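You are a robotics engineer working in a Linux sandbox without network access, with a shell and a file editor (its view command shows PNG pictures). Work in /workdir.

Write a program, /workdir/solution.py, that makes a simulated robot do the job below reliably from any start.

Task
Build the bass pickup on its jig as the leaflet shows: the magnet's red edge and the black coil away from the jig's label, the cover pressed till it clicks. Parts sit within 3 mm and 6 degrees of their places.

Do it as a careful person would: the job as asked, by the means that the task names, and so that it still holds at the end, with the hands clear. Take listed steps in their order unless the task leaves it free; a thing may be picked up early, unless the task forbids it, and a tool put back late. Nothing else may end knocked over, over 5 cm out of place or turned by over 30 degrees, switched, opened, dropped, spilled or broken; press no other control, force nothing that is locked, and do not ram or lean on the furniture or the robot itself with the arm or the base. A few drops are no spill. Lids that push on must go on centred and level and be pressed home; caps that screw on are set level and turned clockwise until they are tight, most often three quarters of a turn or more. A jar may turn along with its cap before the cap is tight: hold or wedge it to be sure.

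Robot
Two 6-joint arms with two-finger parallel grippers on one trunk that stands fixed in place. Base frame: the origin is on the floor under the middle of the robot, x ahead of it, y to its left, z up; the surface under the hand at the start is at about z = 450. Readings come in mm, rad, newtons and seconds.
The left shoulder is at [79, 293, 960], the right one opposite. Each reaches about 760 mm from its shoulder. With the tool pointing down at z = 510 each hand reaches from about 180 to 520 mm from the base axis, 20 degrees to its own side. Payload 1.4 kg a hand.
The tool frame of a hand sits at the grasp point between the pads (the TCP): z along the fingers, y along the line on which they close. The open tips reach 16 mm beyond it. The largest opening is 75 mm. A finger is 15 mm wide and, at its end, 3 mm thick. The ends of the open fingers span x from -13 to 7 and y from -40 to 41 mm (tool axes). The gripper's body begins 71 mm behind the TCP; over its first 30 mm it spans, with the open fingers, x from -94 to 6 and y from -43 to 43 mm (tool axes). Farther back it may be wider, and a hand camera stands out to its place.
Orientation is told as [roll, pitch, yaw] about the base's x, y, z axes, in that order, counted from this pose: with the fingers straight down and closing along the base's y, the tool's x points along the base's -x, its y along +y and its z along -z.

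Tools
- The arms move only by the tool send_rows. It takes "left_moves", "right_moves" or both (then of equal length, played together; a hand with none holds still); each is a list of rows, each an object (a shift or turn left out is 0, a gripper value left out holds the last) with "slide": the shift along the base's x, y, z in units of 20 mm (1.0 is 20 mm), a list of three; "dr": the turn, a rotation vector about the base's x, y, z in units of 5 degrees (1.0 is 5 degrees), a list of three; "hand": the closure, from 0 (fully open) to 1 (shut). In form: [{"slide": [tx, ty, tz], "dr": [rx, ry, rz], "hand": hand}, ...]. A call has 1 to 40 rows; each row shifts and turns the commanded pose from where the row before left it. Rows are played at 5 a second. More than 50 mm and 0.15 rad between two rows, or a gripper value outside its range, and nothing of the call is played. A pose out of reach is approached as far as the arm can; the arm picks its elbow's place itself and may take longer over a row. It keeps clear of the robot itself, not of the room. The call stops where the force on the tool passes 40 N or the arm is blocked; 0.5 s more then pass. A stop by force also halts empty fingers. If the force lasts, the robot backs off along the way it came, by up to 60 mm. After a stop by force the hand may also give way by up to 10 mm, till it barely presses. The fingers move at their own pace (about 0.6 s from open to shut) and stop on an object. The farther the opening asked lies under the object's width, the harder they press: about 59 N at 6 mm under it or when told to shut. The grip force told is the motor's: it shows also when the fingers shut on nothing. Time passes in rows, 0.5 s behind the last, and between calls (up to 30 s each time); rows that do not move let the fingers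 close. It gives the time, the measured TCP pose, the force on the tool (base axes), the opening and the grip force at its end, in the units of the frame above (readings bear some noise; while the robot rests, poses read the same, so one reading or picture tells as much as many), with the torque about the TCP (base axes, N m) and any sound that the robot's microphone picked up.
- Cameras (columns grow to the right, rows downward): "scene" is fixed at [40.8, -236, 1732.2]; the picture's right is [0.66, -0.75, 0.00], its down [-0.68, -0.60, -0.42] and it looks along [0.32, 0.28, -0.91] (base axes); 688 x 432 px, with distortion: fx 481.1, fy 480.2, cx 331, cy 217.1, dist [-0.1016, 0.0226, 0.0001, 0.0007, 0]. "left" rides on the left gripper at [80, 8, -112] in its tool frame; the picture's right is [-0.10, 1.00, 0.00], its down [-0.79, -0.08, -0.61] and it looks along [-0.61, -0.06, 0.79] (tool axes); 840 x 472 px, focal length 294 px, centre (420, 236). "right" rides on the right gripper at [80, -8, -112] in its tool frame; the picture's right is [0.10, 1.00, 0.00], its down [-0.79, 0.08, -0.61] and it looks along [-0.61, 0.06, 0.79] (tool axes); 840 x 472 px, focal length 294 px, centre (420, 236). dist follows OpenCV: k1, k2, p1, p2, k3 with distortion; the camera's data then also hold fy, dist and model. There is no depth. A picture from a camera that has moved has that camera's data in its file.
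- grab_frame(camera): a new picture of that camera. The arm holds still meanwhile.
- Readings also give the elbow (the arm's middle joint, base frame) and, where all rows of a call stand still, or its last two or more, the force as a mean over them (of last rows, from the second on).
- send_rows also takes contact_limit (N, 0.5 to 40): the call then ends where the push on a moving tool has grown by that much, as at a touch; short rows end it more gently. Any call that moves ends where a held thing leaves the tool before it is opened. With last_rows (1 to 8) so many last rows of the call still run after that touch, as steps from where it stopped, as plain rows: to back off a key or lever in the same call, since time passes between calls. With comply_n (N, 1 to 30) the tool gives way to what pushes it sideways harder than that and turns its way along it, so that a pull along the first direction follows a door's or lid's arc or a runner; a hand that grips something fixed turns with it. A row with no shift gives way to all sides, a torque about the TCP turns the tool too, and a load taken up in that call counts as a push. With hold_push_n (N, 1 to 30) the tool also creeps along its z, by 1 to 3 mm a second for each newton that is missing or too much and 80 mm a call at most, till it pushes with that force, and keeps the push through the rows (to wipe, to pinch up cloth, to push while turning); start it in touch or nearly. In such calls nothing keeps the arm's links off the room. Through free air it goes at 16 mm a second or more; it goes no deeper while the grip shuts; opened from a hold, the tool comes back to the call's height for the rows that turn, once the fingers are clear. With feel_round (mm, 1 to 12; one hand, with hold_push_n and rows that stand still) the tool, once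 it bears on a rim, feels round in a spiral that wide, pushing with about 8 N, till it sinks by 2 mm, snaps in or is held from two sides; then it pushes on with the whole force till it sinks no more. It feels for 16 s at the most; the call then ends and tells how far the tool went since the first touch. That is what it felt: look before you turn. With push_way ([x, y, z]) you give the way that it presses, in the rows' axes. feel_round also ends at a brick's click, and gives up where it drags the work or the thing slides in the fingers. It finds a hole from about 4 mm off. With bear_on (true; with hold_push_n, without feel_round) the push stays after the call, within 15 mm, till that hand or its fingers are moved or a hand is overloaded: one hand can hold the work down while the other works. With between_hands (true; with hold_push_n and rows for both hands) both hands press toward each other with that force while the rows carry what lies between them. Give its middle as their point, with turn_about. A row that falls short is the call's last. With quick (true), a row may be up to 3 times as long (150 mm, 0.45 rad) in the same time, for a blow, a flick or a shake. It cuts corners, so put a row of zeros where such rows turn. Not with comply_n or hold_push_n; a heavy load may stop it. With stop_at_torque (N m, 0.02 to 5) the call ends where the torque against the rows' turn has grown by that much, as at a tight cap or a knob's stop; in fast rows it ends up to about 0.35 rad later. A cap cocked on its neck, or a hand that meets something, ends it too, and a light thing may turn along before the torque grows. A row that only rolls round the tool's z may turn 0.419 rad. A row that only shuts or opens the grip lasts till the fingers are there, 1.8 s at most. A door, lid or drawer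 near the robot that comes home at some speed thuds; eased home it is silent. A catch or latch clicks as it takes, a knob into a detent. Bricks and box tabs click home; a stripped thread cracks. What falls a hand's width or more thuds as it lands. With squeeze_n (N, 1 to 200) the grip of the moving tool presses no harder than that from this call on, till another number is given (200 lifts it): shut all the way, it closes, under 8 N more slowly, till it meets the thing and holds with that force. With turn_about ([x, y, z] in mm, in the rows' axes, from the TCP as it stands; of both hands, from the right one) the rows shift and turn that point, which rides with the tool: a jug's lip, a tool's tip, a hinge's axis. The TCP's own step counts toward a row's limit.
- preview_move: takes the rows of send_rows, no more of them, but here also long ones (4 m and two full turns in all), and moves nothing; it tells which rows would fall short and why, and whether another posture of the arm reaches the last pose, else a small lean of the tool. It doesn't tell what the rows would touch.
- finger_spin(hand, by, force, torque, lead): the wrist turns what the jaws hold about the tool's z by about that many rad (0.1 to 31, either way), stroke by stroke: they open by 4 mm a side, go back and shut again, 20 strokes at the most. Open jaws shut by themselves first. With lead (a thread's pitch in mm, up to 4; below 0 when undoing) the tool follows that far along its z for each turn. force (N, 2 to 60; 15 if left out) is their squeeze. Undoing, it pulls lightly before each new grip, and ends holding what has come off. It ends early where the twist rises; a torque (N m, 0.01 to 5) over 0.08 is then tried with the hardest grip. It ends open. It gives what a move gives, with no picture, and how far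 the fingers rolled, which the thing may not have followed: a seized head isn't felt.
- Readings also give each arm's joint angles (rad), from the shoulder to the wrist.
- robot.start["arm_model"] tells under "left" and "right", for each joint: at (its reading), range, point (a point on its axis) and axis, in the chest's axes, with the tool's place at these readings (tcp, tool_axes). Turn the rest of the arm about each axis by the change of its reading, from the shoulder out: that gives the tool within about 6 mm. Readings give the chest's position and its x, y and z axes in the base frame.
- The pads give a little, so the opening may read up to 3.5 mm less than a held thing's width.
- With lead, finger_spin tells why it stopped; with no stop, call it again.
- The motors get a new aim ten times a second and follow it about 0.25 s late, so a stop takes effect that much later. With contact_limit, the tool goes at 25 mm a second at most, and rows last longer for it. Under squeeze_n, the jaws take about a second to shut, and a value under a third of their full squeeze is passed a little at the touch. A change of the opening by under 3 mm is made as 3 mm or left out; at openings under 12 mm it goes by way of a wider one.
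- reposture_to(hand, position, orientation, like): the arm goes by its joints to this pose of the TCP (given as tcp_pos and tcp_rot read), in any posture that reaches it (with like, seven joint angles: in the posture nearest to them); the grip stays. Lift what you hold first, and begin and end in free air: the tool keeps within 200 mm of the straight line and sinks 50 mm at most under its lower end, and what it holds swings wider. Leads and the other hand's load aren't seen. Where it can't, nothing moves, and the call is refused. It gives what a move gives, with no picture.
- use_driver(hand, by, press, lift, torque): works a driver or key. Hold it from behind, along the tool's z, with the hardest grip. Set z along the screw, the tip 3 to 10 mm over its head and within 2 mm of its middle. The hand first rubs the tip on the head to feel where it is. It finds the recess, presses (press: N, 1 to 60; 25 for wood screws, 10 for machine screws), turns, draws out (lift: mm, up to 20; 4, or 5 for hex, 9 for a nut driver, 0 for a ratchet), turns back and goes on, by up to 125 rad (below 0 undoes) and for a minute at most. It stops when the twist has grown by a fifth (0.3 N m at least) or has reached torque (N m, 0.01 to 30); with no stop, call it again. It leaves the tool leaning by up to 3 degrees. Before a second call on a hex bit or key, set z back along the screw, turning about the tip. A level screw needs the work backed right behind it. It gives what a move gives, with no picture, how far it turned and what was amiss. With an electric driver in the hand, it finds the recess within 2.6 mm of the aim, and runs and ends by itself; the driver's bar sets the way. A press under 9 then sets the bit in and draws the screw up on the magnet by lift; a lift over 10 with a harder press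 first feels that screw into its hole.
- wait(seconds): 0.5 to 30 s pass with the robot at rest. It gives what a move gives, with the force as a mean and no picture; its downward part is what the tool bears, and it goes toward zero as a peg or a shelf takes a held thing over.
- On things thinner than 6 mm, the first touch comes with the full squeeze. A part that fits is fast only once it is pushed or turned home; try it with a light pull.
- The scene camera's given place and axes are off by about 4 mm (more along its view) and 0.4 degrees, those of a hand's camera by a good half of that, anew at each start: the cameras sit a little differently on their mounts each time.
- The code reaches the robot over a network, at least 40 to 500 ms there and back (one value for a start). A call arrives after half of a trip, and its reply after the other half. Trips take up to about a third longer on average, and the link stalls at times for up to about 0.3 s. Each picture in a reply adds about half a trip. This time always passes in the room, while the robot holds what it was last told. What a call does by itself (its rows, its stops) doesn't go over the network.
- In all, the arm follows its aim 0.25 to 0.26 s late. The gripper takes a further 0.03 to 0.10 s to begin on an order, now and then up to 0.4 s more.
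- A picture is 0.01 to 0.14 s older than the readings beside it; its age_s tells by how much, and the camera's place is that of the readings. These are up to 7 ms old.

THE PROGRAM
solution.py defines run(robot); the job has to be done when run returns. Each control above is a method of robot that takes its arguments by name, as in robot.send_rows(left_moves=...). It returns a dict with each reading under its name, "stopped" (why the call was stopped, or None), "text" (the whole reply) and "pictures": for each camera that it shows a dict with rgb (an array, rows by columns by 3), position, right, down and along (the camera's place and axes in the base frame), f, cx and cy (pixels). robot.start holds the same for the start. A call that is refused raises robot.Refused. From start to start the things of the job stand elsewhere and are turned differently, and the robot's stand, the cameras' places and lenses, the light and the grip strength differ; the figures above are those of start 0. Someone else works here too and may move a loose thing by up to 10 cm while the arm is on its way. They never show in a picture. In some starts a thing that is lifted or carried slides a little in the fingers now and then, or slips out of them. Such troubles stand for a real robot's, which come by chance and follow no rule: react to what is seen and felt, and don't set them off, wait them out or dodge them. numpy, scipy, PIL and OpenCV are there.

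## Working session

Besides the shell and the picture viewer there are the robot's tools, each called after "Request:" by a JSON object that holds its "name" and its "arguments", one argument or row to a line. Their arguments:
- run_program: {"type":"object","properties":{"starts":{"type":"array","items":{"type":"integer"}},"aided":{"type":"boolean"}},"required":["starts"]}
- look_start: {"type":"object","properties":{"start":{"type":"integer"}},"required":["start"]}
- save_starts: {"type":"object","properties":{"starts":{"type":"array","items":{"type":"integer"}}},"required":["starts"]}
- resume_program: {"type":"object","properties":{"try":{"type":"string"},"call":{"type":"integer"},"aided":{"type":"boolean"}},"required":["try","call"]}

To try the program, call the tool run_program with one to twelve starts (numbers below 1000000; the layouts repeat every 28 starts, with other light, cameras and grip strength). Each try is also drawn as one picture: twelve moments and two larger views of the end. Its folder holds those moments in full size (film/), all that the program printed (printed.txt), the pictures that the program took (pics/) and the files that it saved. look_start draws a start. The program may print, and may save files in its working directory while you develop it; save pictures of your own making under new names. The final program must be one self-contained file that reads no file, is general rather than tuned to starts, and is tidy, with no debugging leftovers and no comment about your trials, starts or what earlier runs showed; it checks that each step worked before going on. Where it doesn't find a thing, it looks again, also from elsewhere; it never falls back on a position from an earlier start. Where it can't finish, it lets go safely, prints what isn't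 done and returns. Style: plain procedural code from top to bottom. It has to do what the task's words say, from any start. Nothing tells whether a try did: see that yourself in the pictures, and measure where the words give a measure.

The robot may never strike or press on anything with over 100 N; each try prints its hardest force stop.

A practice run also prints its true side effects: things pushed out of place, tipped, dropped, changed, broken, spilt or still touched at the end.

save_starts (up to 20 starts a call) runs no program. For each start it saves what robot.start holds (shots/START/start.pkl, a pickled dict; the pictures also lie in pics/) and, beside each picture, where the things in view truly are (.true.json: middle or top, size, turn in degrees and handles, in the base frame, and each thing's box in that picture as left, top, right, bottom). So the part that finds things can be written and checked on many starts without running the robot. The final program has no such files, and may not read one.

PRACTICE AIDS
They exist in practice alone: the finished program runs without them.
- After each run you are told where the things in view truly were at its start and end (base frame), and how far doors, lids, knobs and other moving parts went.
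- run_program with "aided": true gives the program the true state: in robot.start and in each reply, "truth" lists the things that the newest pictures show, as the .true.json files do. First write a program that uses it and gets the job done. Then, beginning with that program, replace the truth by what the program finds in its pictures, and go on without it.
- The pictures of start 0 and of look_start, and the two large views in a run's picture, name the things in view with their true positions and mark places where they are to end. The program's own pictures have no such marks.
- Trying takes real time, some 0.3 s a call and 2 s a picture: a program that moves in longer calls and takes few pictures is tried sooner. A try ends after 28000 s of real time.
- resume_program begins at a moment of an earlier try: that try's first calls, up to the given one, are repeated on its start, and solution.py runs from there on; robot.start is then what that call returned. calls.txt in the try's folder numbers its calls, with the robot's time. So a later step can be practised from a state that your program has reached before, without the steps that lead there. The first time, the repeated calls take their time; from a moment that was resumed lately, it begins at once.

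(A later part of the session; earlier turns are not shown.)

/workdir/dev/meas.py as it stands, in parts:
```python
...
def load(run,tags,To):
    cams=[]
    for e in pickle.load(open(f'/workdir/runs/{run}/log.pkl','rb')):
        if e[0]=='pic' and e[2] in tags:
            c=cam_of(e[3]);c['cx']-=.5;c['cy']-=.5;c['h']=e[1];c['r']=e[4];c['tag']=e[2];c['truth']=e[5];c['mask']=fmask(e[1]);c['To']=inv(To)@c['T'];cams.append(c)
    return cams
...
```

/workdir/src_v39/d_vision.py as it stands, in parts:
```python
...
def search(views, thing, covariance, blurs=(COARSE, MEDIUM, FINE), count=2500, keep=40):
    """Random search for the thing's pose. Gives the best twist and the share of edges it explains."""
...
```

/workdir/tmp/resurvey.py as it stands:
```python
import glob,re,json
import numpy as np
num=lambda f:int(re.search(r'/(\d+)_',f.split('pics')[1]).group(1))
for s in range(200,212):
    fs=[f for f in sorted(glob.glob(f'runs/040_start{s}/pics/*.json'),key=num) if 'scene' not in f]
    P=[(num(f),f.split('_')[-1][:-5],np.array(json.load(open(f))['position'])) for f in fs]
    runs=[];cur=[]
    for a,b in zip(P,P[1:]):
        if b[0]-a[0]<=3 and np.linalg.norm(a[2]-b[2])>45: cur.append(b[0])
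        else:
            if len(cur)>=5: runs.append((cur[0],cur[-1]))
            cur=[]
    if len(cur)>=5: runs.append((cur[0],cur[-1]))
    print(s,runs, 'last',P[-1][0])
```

```bash
cd /workdir && for s in $(seq 212 223); do echo "== $s: [$(cat runs/041_start$s/printed.txt | head -20)] reposture: $(grep reposture_to runs/041_start$s/calls.txt | cut -d' ' -f1 | tr '\n' ' ')"; done
J='jig={212:(423,-35),213:(423,15),214:(423,-85),215:(373,-35),216:(473,-85),217:(472,-35),218:(473,-85),219:(473,15),220:(523,65),221:(373,15),222:(474,15),223:(423,15)}'
sed -e "s/^jig=.*/$J/" -e 's/040_/041_/' tmp/mag.py > tmp/mag2.py; python tmp/mag2.py
sed -e 's/040_/041_/' -e 's/range(200,212)/range(212,224)/' tmp/resurvey.py | python -
python - <<'E'
import glob,json
import numpy as np, cv2
from PIL import Image, ImageDraw
W=Image.new('RGB',(1600,900))
for i,s in enumerate(range(212,224)):
    f=sorted(glob.glob(f'runs/041_start{s}/film/11_*.png'))[0]
    im=Image.open(f).convert('RGB')
    a=np.array(im).astype(float)
    blue=(a[...,2]>a[...,0]*1.25)&(a[...,2]>a[...,1]*1.02)&(a[...,2]>50)
    blue[:,410:]=0; blue[:110]=0
    ys,xs=np.nonzero(blue); u,v=np.median(xs),np.median(ys)
    t=im.crop((u-72,v-54,u+72,v+54)).resize((400,300),Image.LANCZOS); ImageDraw.Draw(t).text((4,4),str(s),fill=(255,255,0))
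    W.paste(t,(400*(i%4),300*(i//4)))
W.save('tmp/c.png')
E
```

```text
== 212: [] reposture: 1 2 
== 213: [] reposture: 1 2 
== 214: [] reposture: 1 2 
== 215: [] reposture: 1 2 
== 216: [] reposture: 1 2 
== 217: [] reposture: 1 2 138 139 
== 218: [] reposture: 1 2 
== 219: [] reposture: 1 2 
== 220: [] reposture: 1 2 
== 221: [] reposture: 1 2 
== 222: [] reposture: 1 2 
== 223: [] reposture: 1 2 
212 [(10, 41), (48, 78)] last 938
213 [(10, 41), (48, 79)] last 736
214 [(10, 41), (48, 79)] last 720
215 [(10, 41), (48, 79)] last 677
216 [(10, 42), (49, 80), (778, 833)] last 904
217 [(10, 41), (48, 79), (176, 202), (208, 234)] last 807
218 [(10, 41), (48, 79)] last 897
219 [(10, 41), (48, 79), (90, 118), (124, 151)] last 1038
220 [(10, 41), (48, 79), (210, 238), (244, 270)] last 1070
221 [(10, 41), (48, 79)] last 663
222 [(10, 41), (48, 79)] last 755
223 [(10, 42), (49, 80)] last 671
```

View /workdir/tmp/c.png

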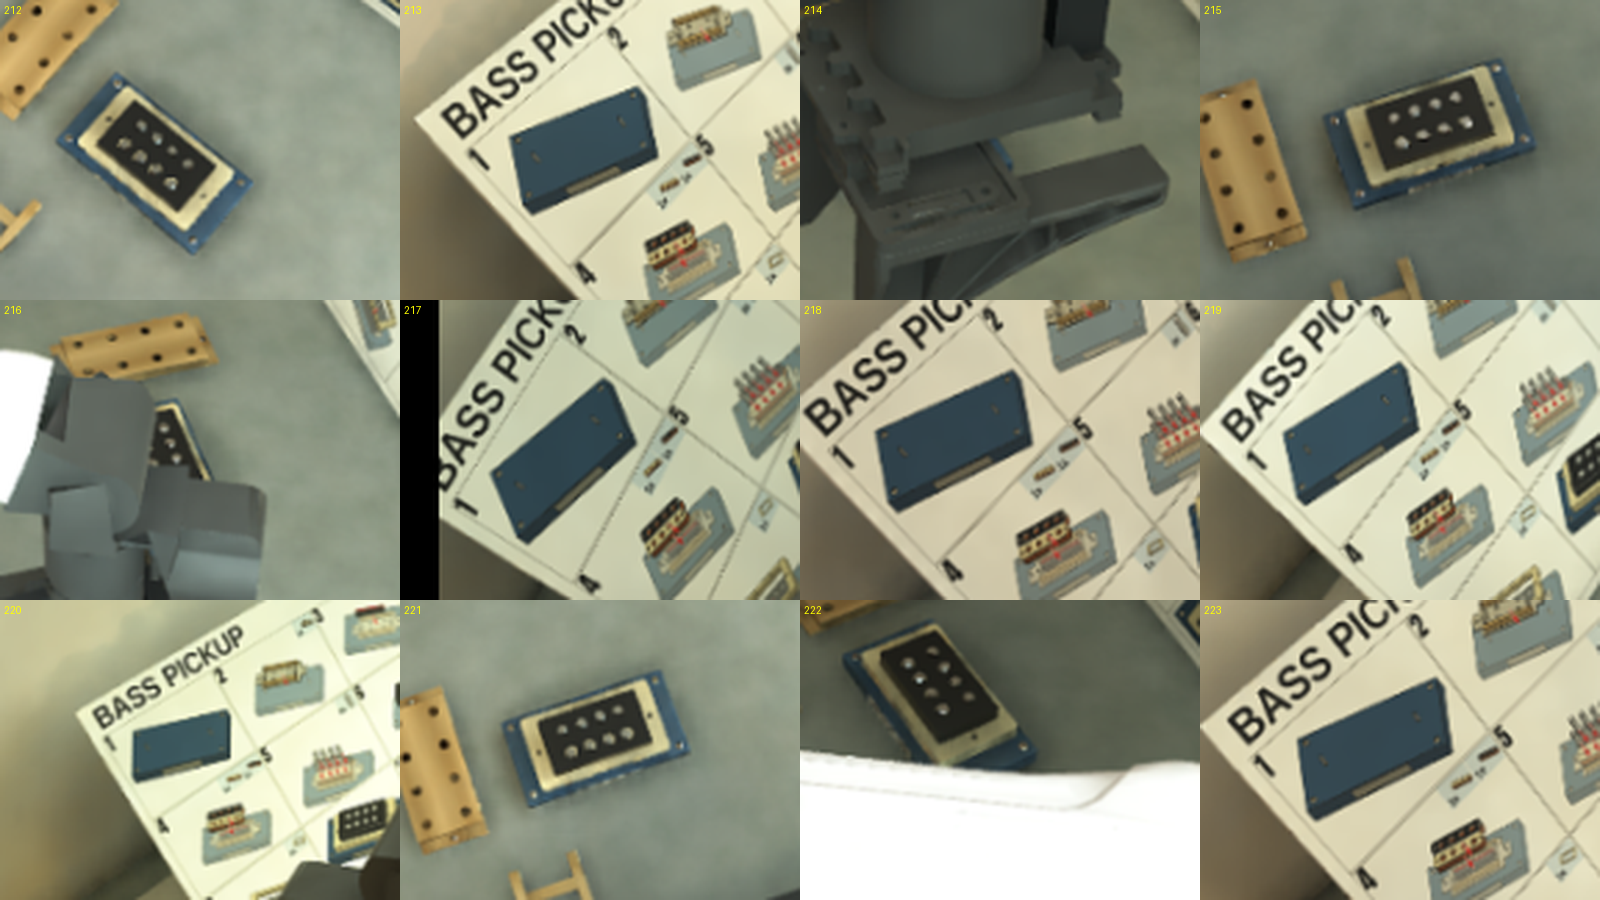

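View /workdir/tmp/a.png

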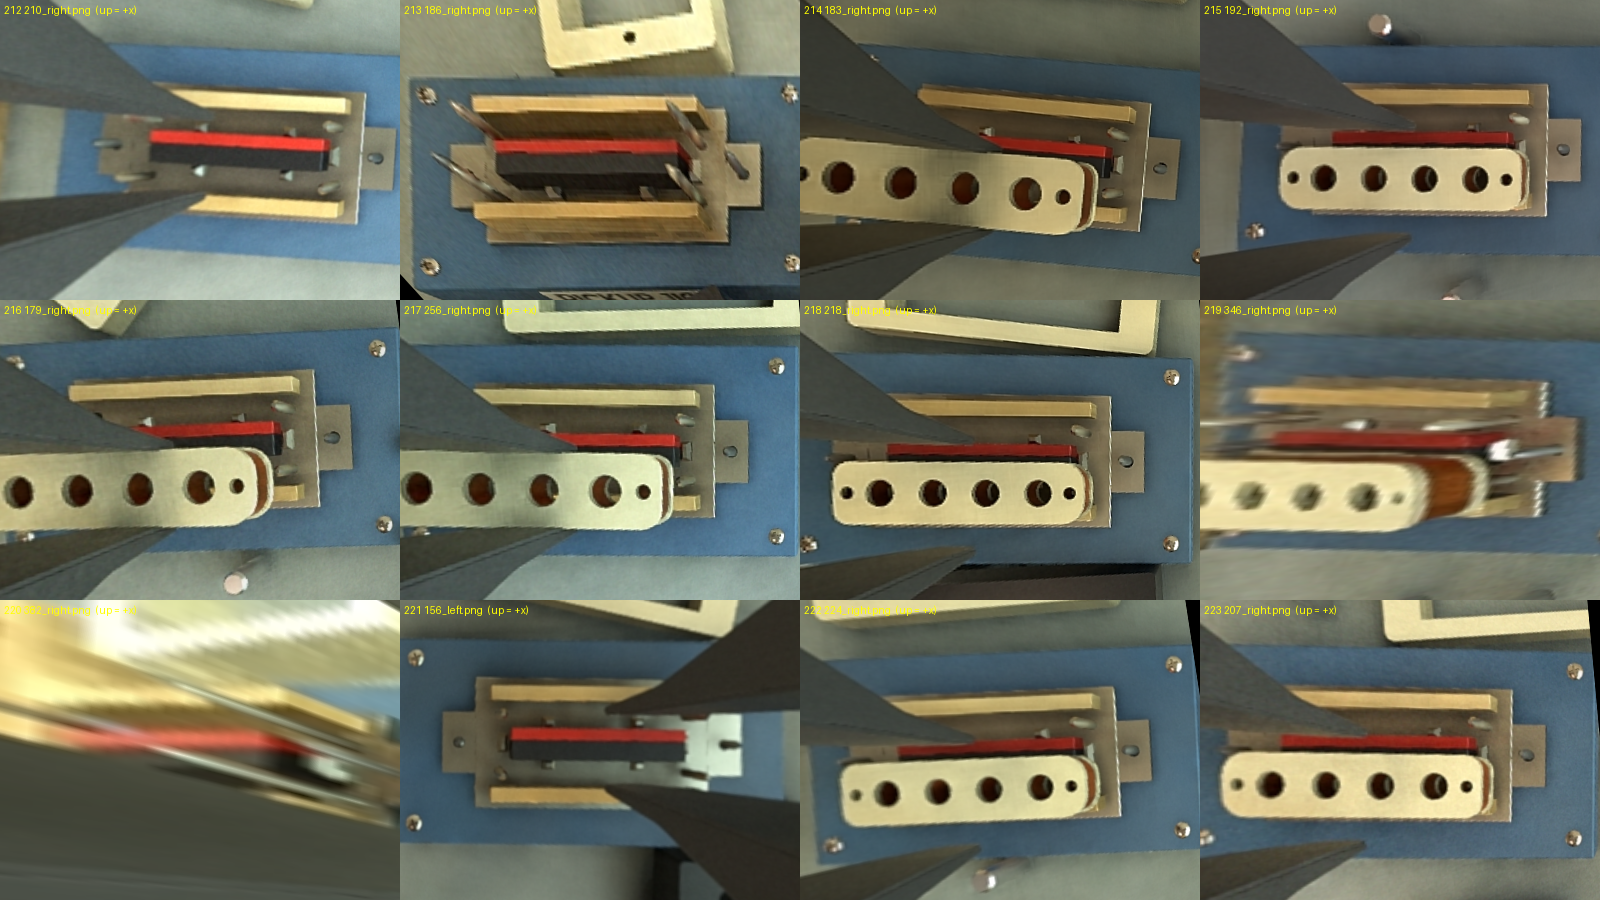

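View /workdir/tmp/b.png

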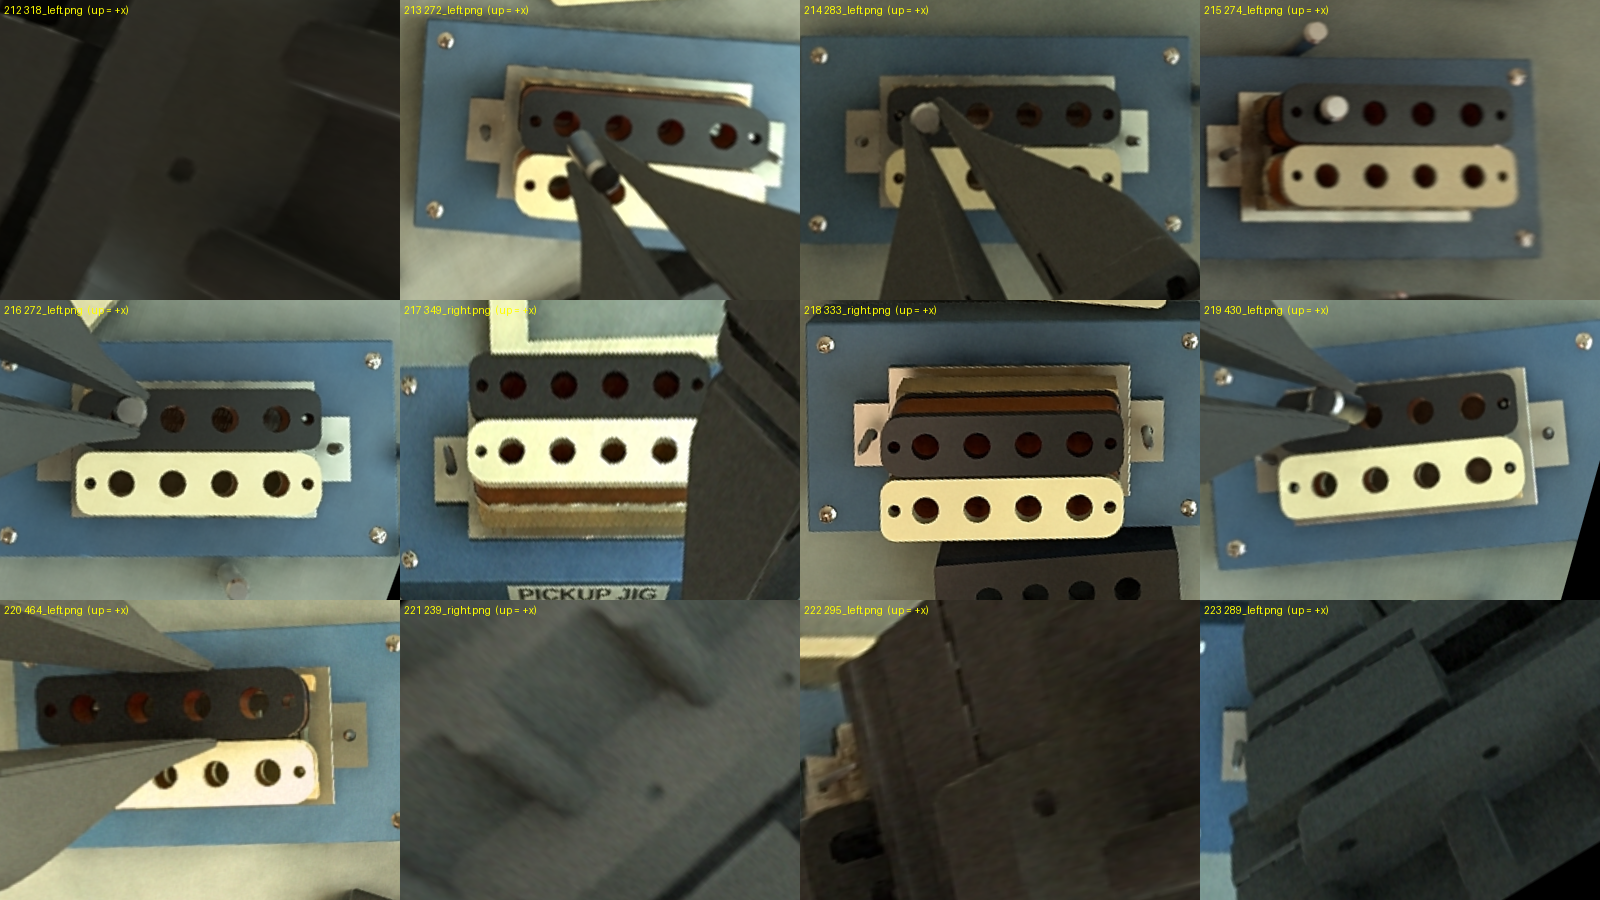

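```bash
cd /workdir && python - <<'E'
from PIL import Image, ImageDraw
import glob,re,json
import numpy as np
num=lambda f:int(re.search(r'/(\d+)_',f.split('pics')[1]).group(1))
def pics(s): return [f for f in sorted(glob.glob(f'runs/041_start{s}/pics/*.png'),key=num) if 'scene' not in f]
tiles=[]
for f in pics(220)[-24::2]:
    c=json.load(open(f[:-4]+'.json'))
    p=np.array([523,65,778.])-np.array(c['position'])
    u=c['cx']+c['f']*p@c['right']/(p@c['along']); v=c['cy']+c['f']*p@c['down']/(p@c['along'])
    im=Image.open(f).convert('RGB').crop((u-160,v-120,u+160,v+120)).resize((400,300),Image.LANCZOS)
    ImageDraw.Draw(im).text((4,4),'220 '+f.split('/')[-1],fill=(255,255,0)); tiles.append(im)
W=Image.new('RGB',(1600,900))
for i,t in enumerate(tiles): W.paste(t,(400*(i%4),300*(i//4)))
W.save('tmp/a.png')
W=Image.new('RGB',(1680,189*8))
for r,(s,end) in enumerate(((216,778),(217,176),(219,94),(220,210))):
    fs=[f for f in pics(s) if num(f)<=end][-10:]
    for i,f in enumerate(fs):
        im=Image.open(f).convert('RGB').resize((336,189),Image.LANCZOS); ImageDraw.Draw(im).text((4,4),f'{s} '+f.split('/')[-1],fill=(255,255,0))
        W.paste(im,(336*(i%5),189*(2*r+i//5)))
W.save('tmp/b.png')
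E
```

```text
(no output)
```

View /workdir/tmp/a.png

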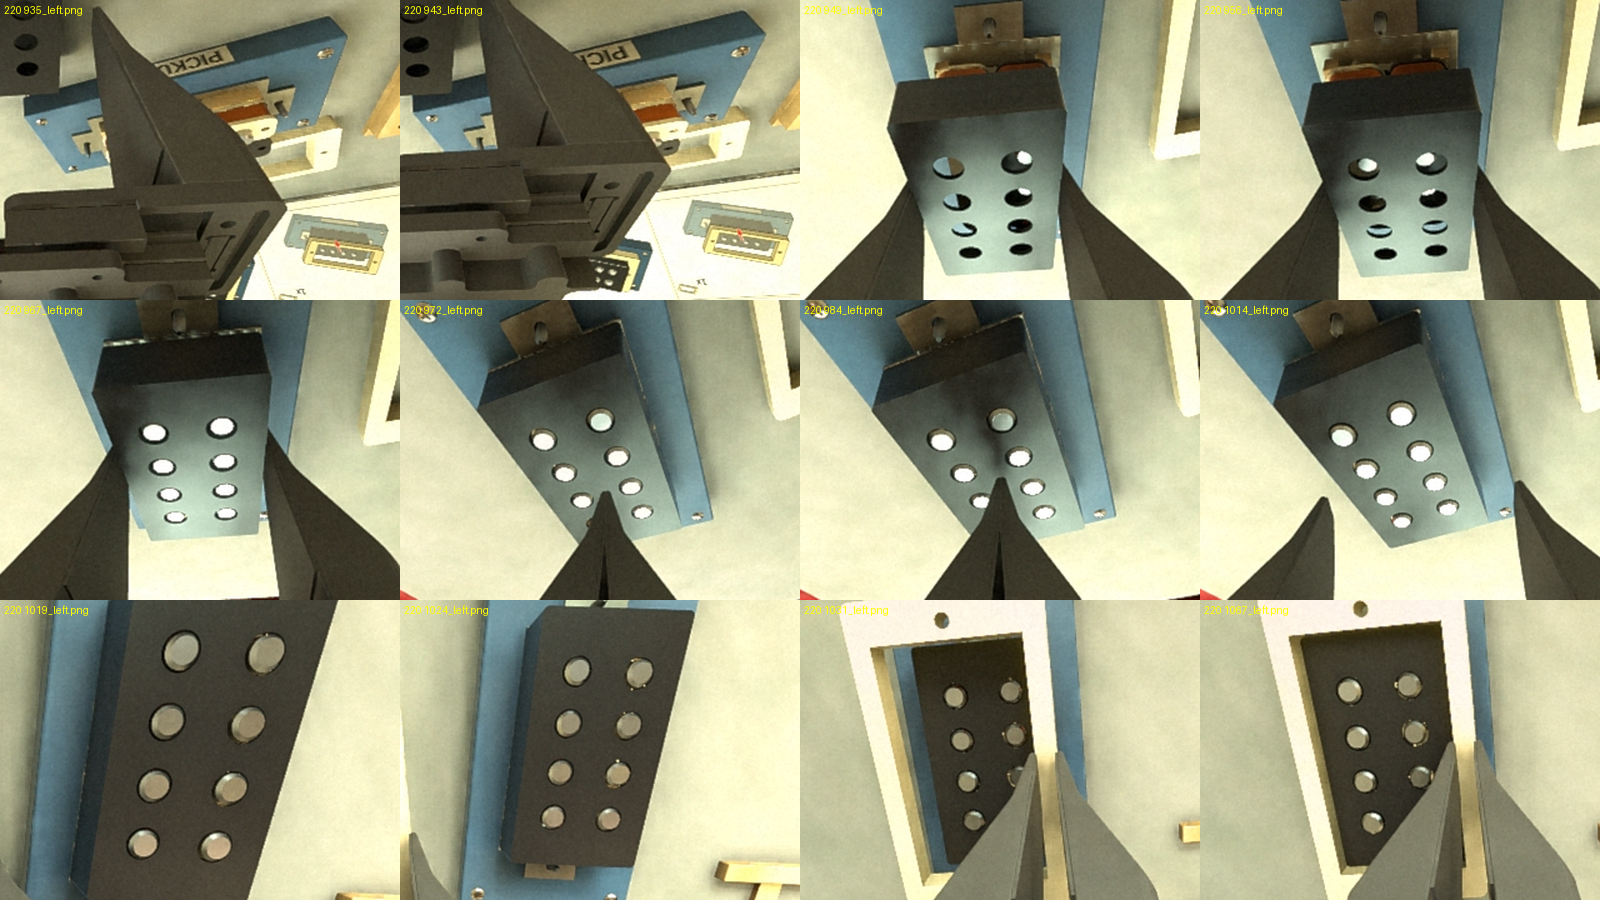

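View /workdir/tmp/b.png

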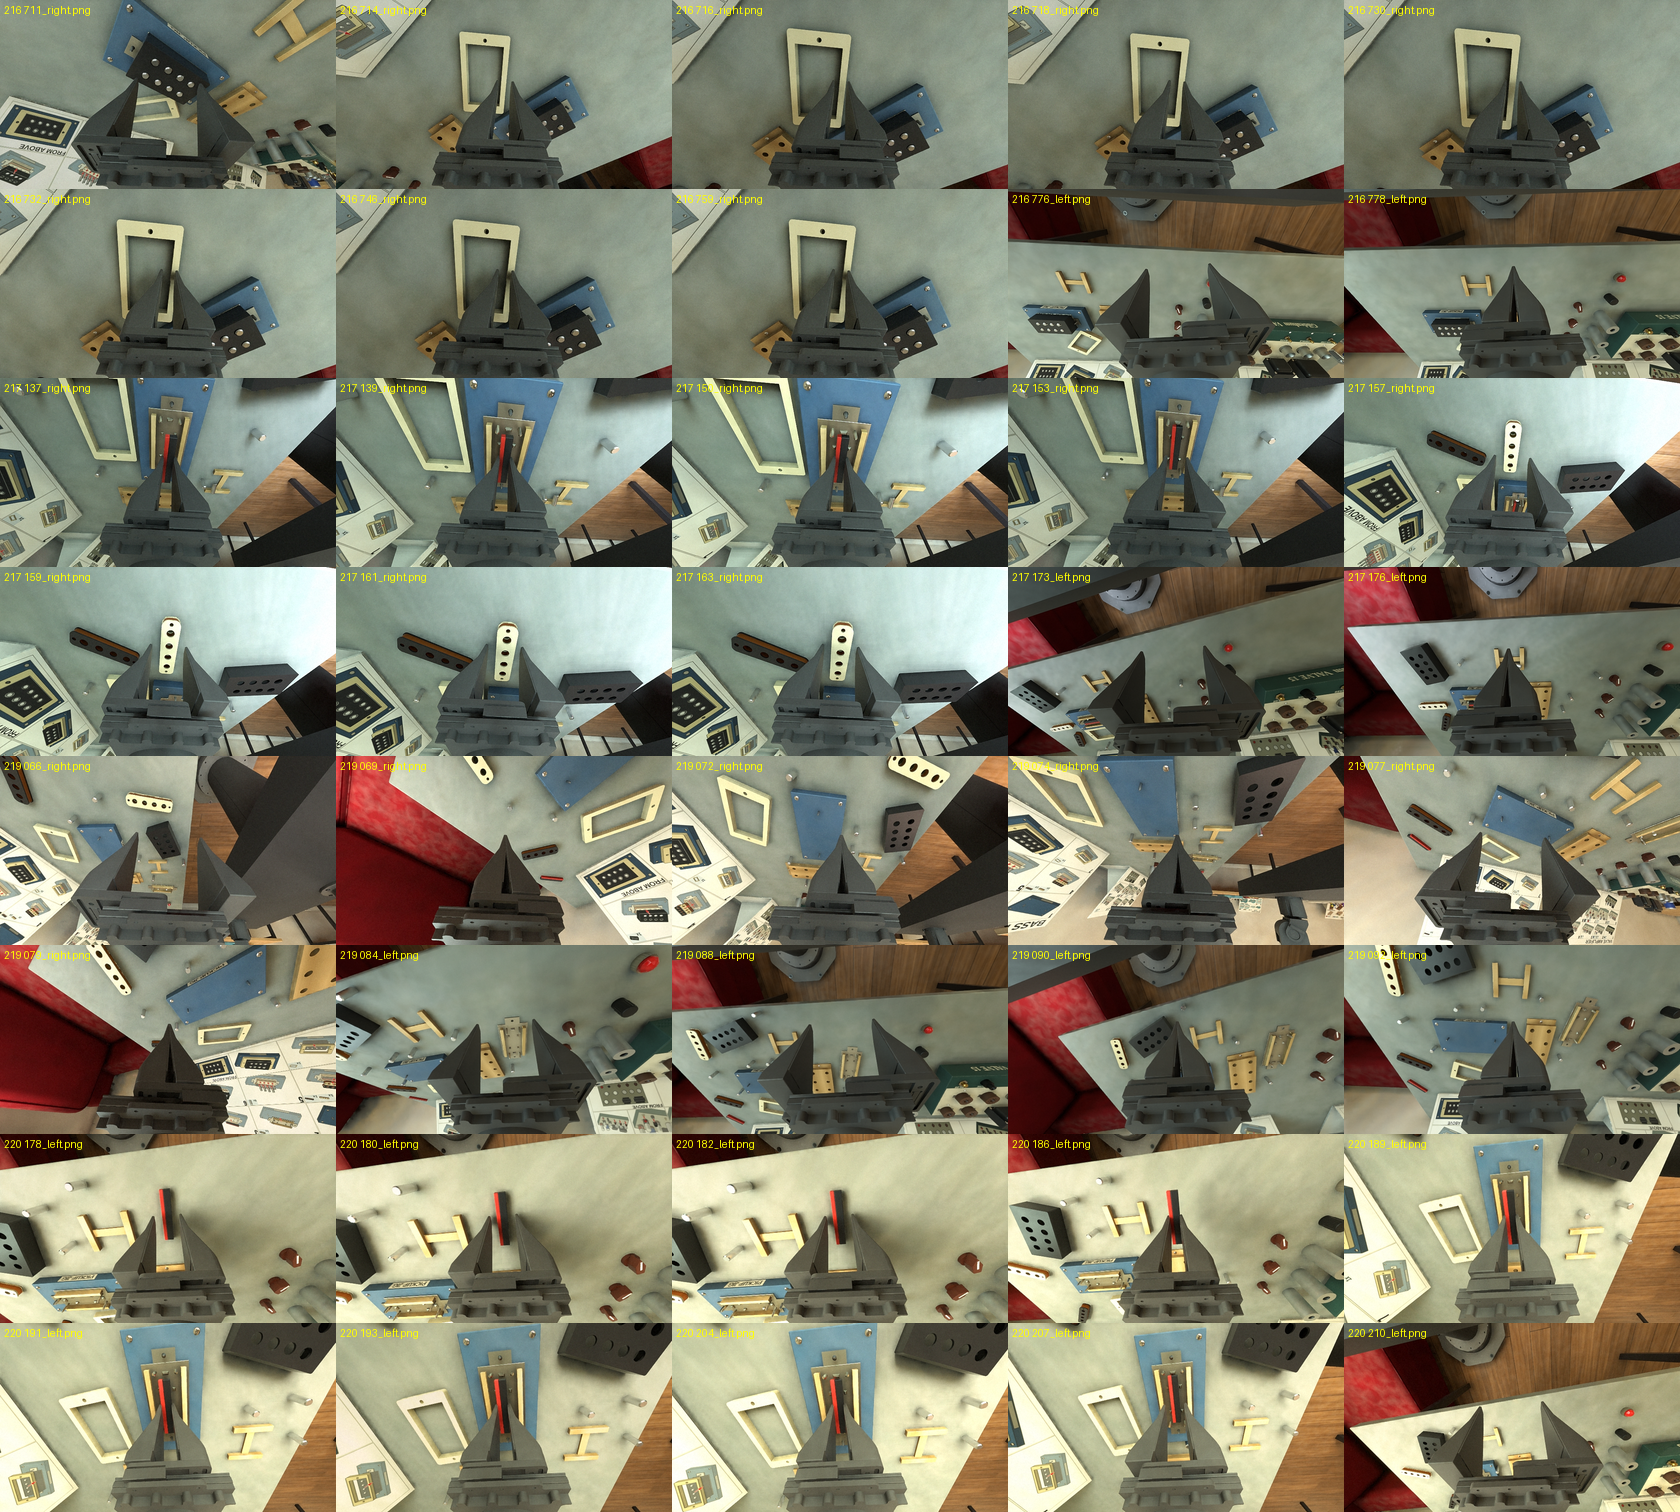

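```bash
cd /workdir && sed -n 128,142p runs/041_start217/calls.txt | tr '\n' ';'; echo; cmp solution.py runs/041_start223/solution.py && cmp solution.py runs/040_start200/solution.py && echo same; sed -n 1889,1918p solution.py; sed -n 1935,1947p solution.py; grep -n "reset_commands()" -B6 solution.py | sed -n 1,50p; grep -n "print(\|truth\|pickle\|imwrite\|\.save(" solution.py
```

```text
128 289.6 s send_rows;129 289.8 s grab_frame;130 295.1 s send_rows;131 295.2 s grab_frame;132 299.1 s send_rows;133 299.3 s grab_frame;134 301.2 s send_rows;135 301.4 s grab_frame;136 304.0 s send_rows;137 306.1 s send_rows;138 307.0 s reposture_to;139 307.9 s reposture_to;140 310.2 s send_rows;141 313.0 s send_rows;142 318.6 s send_rows;
same
def push_home(thing, force):
    """Presses on the thing's highest part with shut fingertips. Gives the hand that did it, or None."""
    boxes = thing["shape"]["boxes"]
    boxes = boxes[(boxes[:, 3:5] - boxes[:, :2]).min(1) > 5]
    tops = np.c_[(boxes[:, :2] + boxes[:, 3:5]) / 2, boxes[:, 5]]
    spot = tops[carry(thing["pose"], tops)[:, 2].argmax()]
    offsets = [hand_pose(*spot, rad(yaw), rad(lean)) for yaw in range(0, 360, 15) for lean in range(-10, 31, 5)]
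    options = []
    for hand in SIDE:
        for offset in offsets:
            tool = tool_for(thing, offset, 0)
            cost, q = pose_cost(hand, (shift(z=6) @ tool)[None], 0)[0], joints_for(hand, tool)
            if np.isfinite(cost) and not np.isnan(q).any():
                options.append((cost + abs(joint_effects(hand, q)[3:, 2]).max() / 20, hand, offset))
    if not options:
        return None
    _, hand, offset = min(options, key=lambda option: option[0])
    use(hand)
    swing_to(hand, raised(hand, tool_for(thing, offset, 0)), 0)
    look(hand)
    if hover_over(hand, thing["pose"] @ offset, 8) and line_up(hand, thing, offset, 6, 1.5, 3):
        dip(hand, 10)
        press(hand, force)
    slide_to(hand, raised(hand, tool_pose(hand)), 5)
    set_fingers(hand, FULL_OPENING)
    return hand


# ---------------------------------------------------------------- the job

def seated(thing, step):
    """Whether the thing is seen to lie in its place; if so, it is noted as built in."""
    off = nearest_place(thing, step)[1]
    if norm(off[:2]) > 2 or off[2] > (3.5 if step["kind"] == "pole" else 2.2) or norm(off[3:5]) > rad(3):
        return False
    if step["kind"] == "cover" and not JOB["clicked"]:
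        return False
    del THINGS[thing["name"]]
    settle(add_thing(step["name"], step["kind"], THINGS[step["on"]]["pose"] @ shift(*step["at"]), KNOWN))
    THINGS[step["name"]]["loose"] = False
    return True


237-        ARMS[hand] = {"root": shift(points[0, 0], points[0, 1], points[1, 2]), "errors": USUAL_ERRORS,
238-                      "bias": np.zeros(6), "pulse": np.tile(PULSE, (2, 1))}
239-        ARMS[hand]["command"] = read_joints(start, hand)
240-        tool = pose_from(start[hand + "_tcp_pos"], start[hand + "_tcp_rot"])
241-        ARMS[hand]["mount"] = inv(tool) @ camera_pose(start["pictures"][hand])
242-    take_readings(start)
243:    reset_commands()
--
259-
260-def row_size(row):
261-    """A row's length as a share of the longest that is played."""
262-    return max(norm(row["slide"]) * 20 / 49, rad(norm(row["dr"]) * 5) / 0.147)
263-
264-
265:def reset_commands():
--
296-            arm.update(command=command, sent=after_row(arm["sent"], rows[-1]))
297-        if opening is not None:
298-            rows[0]["hand"] = float(np.clip(1 - opening / FULL_OPENING, 0, 1))
299-        reply = JOB["robot"].send_rows(**{hand + "_moves": rows})
300-        take_readings(reply)
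301-        if reply["stopped"] or "out of reach" in reply["text"]:
302:            reset_commands()
--
2004-            return False
2005-    return seated(thing, step)
2006-
2007-
2008-def recover():
2009-    """After a move that was refused or could not be worked out, lays down what is held."""
2010:    reset_commands()
959:def footprint(thing, margin):
1054:    taken = np.any([footprint(thing, 3) for thing in THINGS.values() if thing["kind"] != "pole"], axis=0)
1220:    return ~np.any([footprint(thing, 10 if thing["kind"] == "leaflet" else 2) for thing in THINGS.values()
1455:    taken = ~JOB["bare"] & ~footprint(thing, 10)
1458:            taken |= footprint(other, 0)
2024:            print("Interrupted:", error)
2032:        print("Not done:", ", ".join(step["name"] for step in steps_left()))
```

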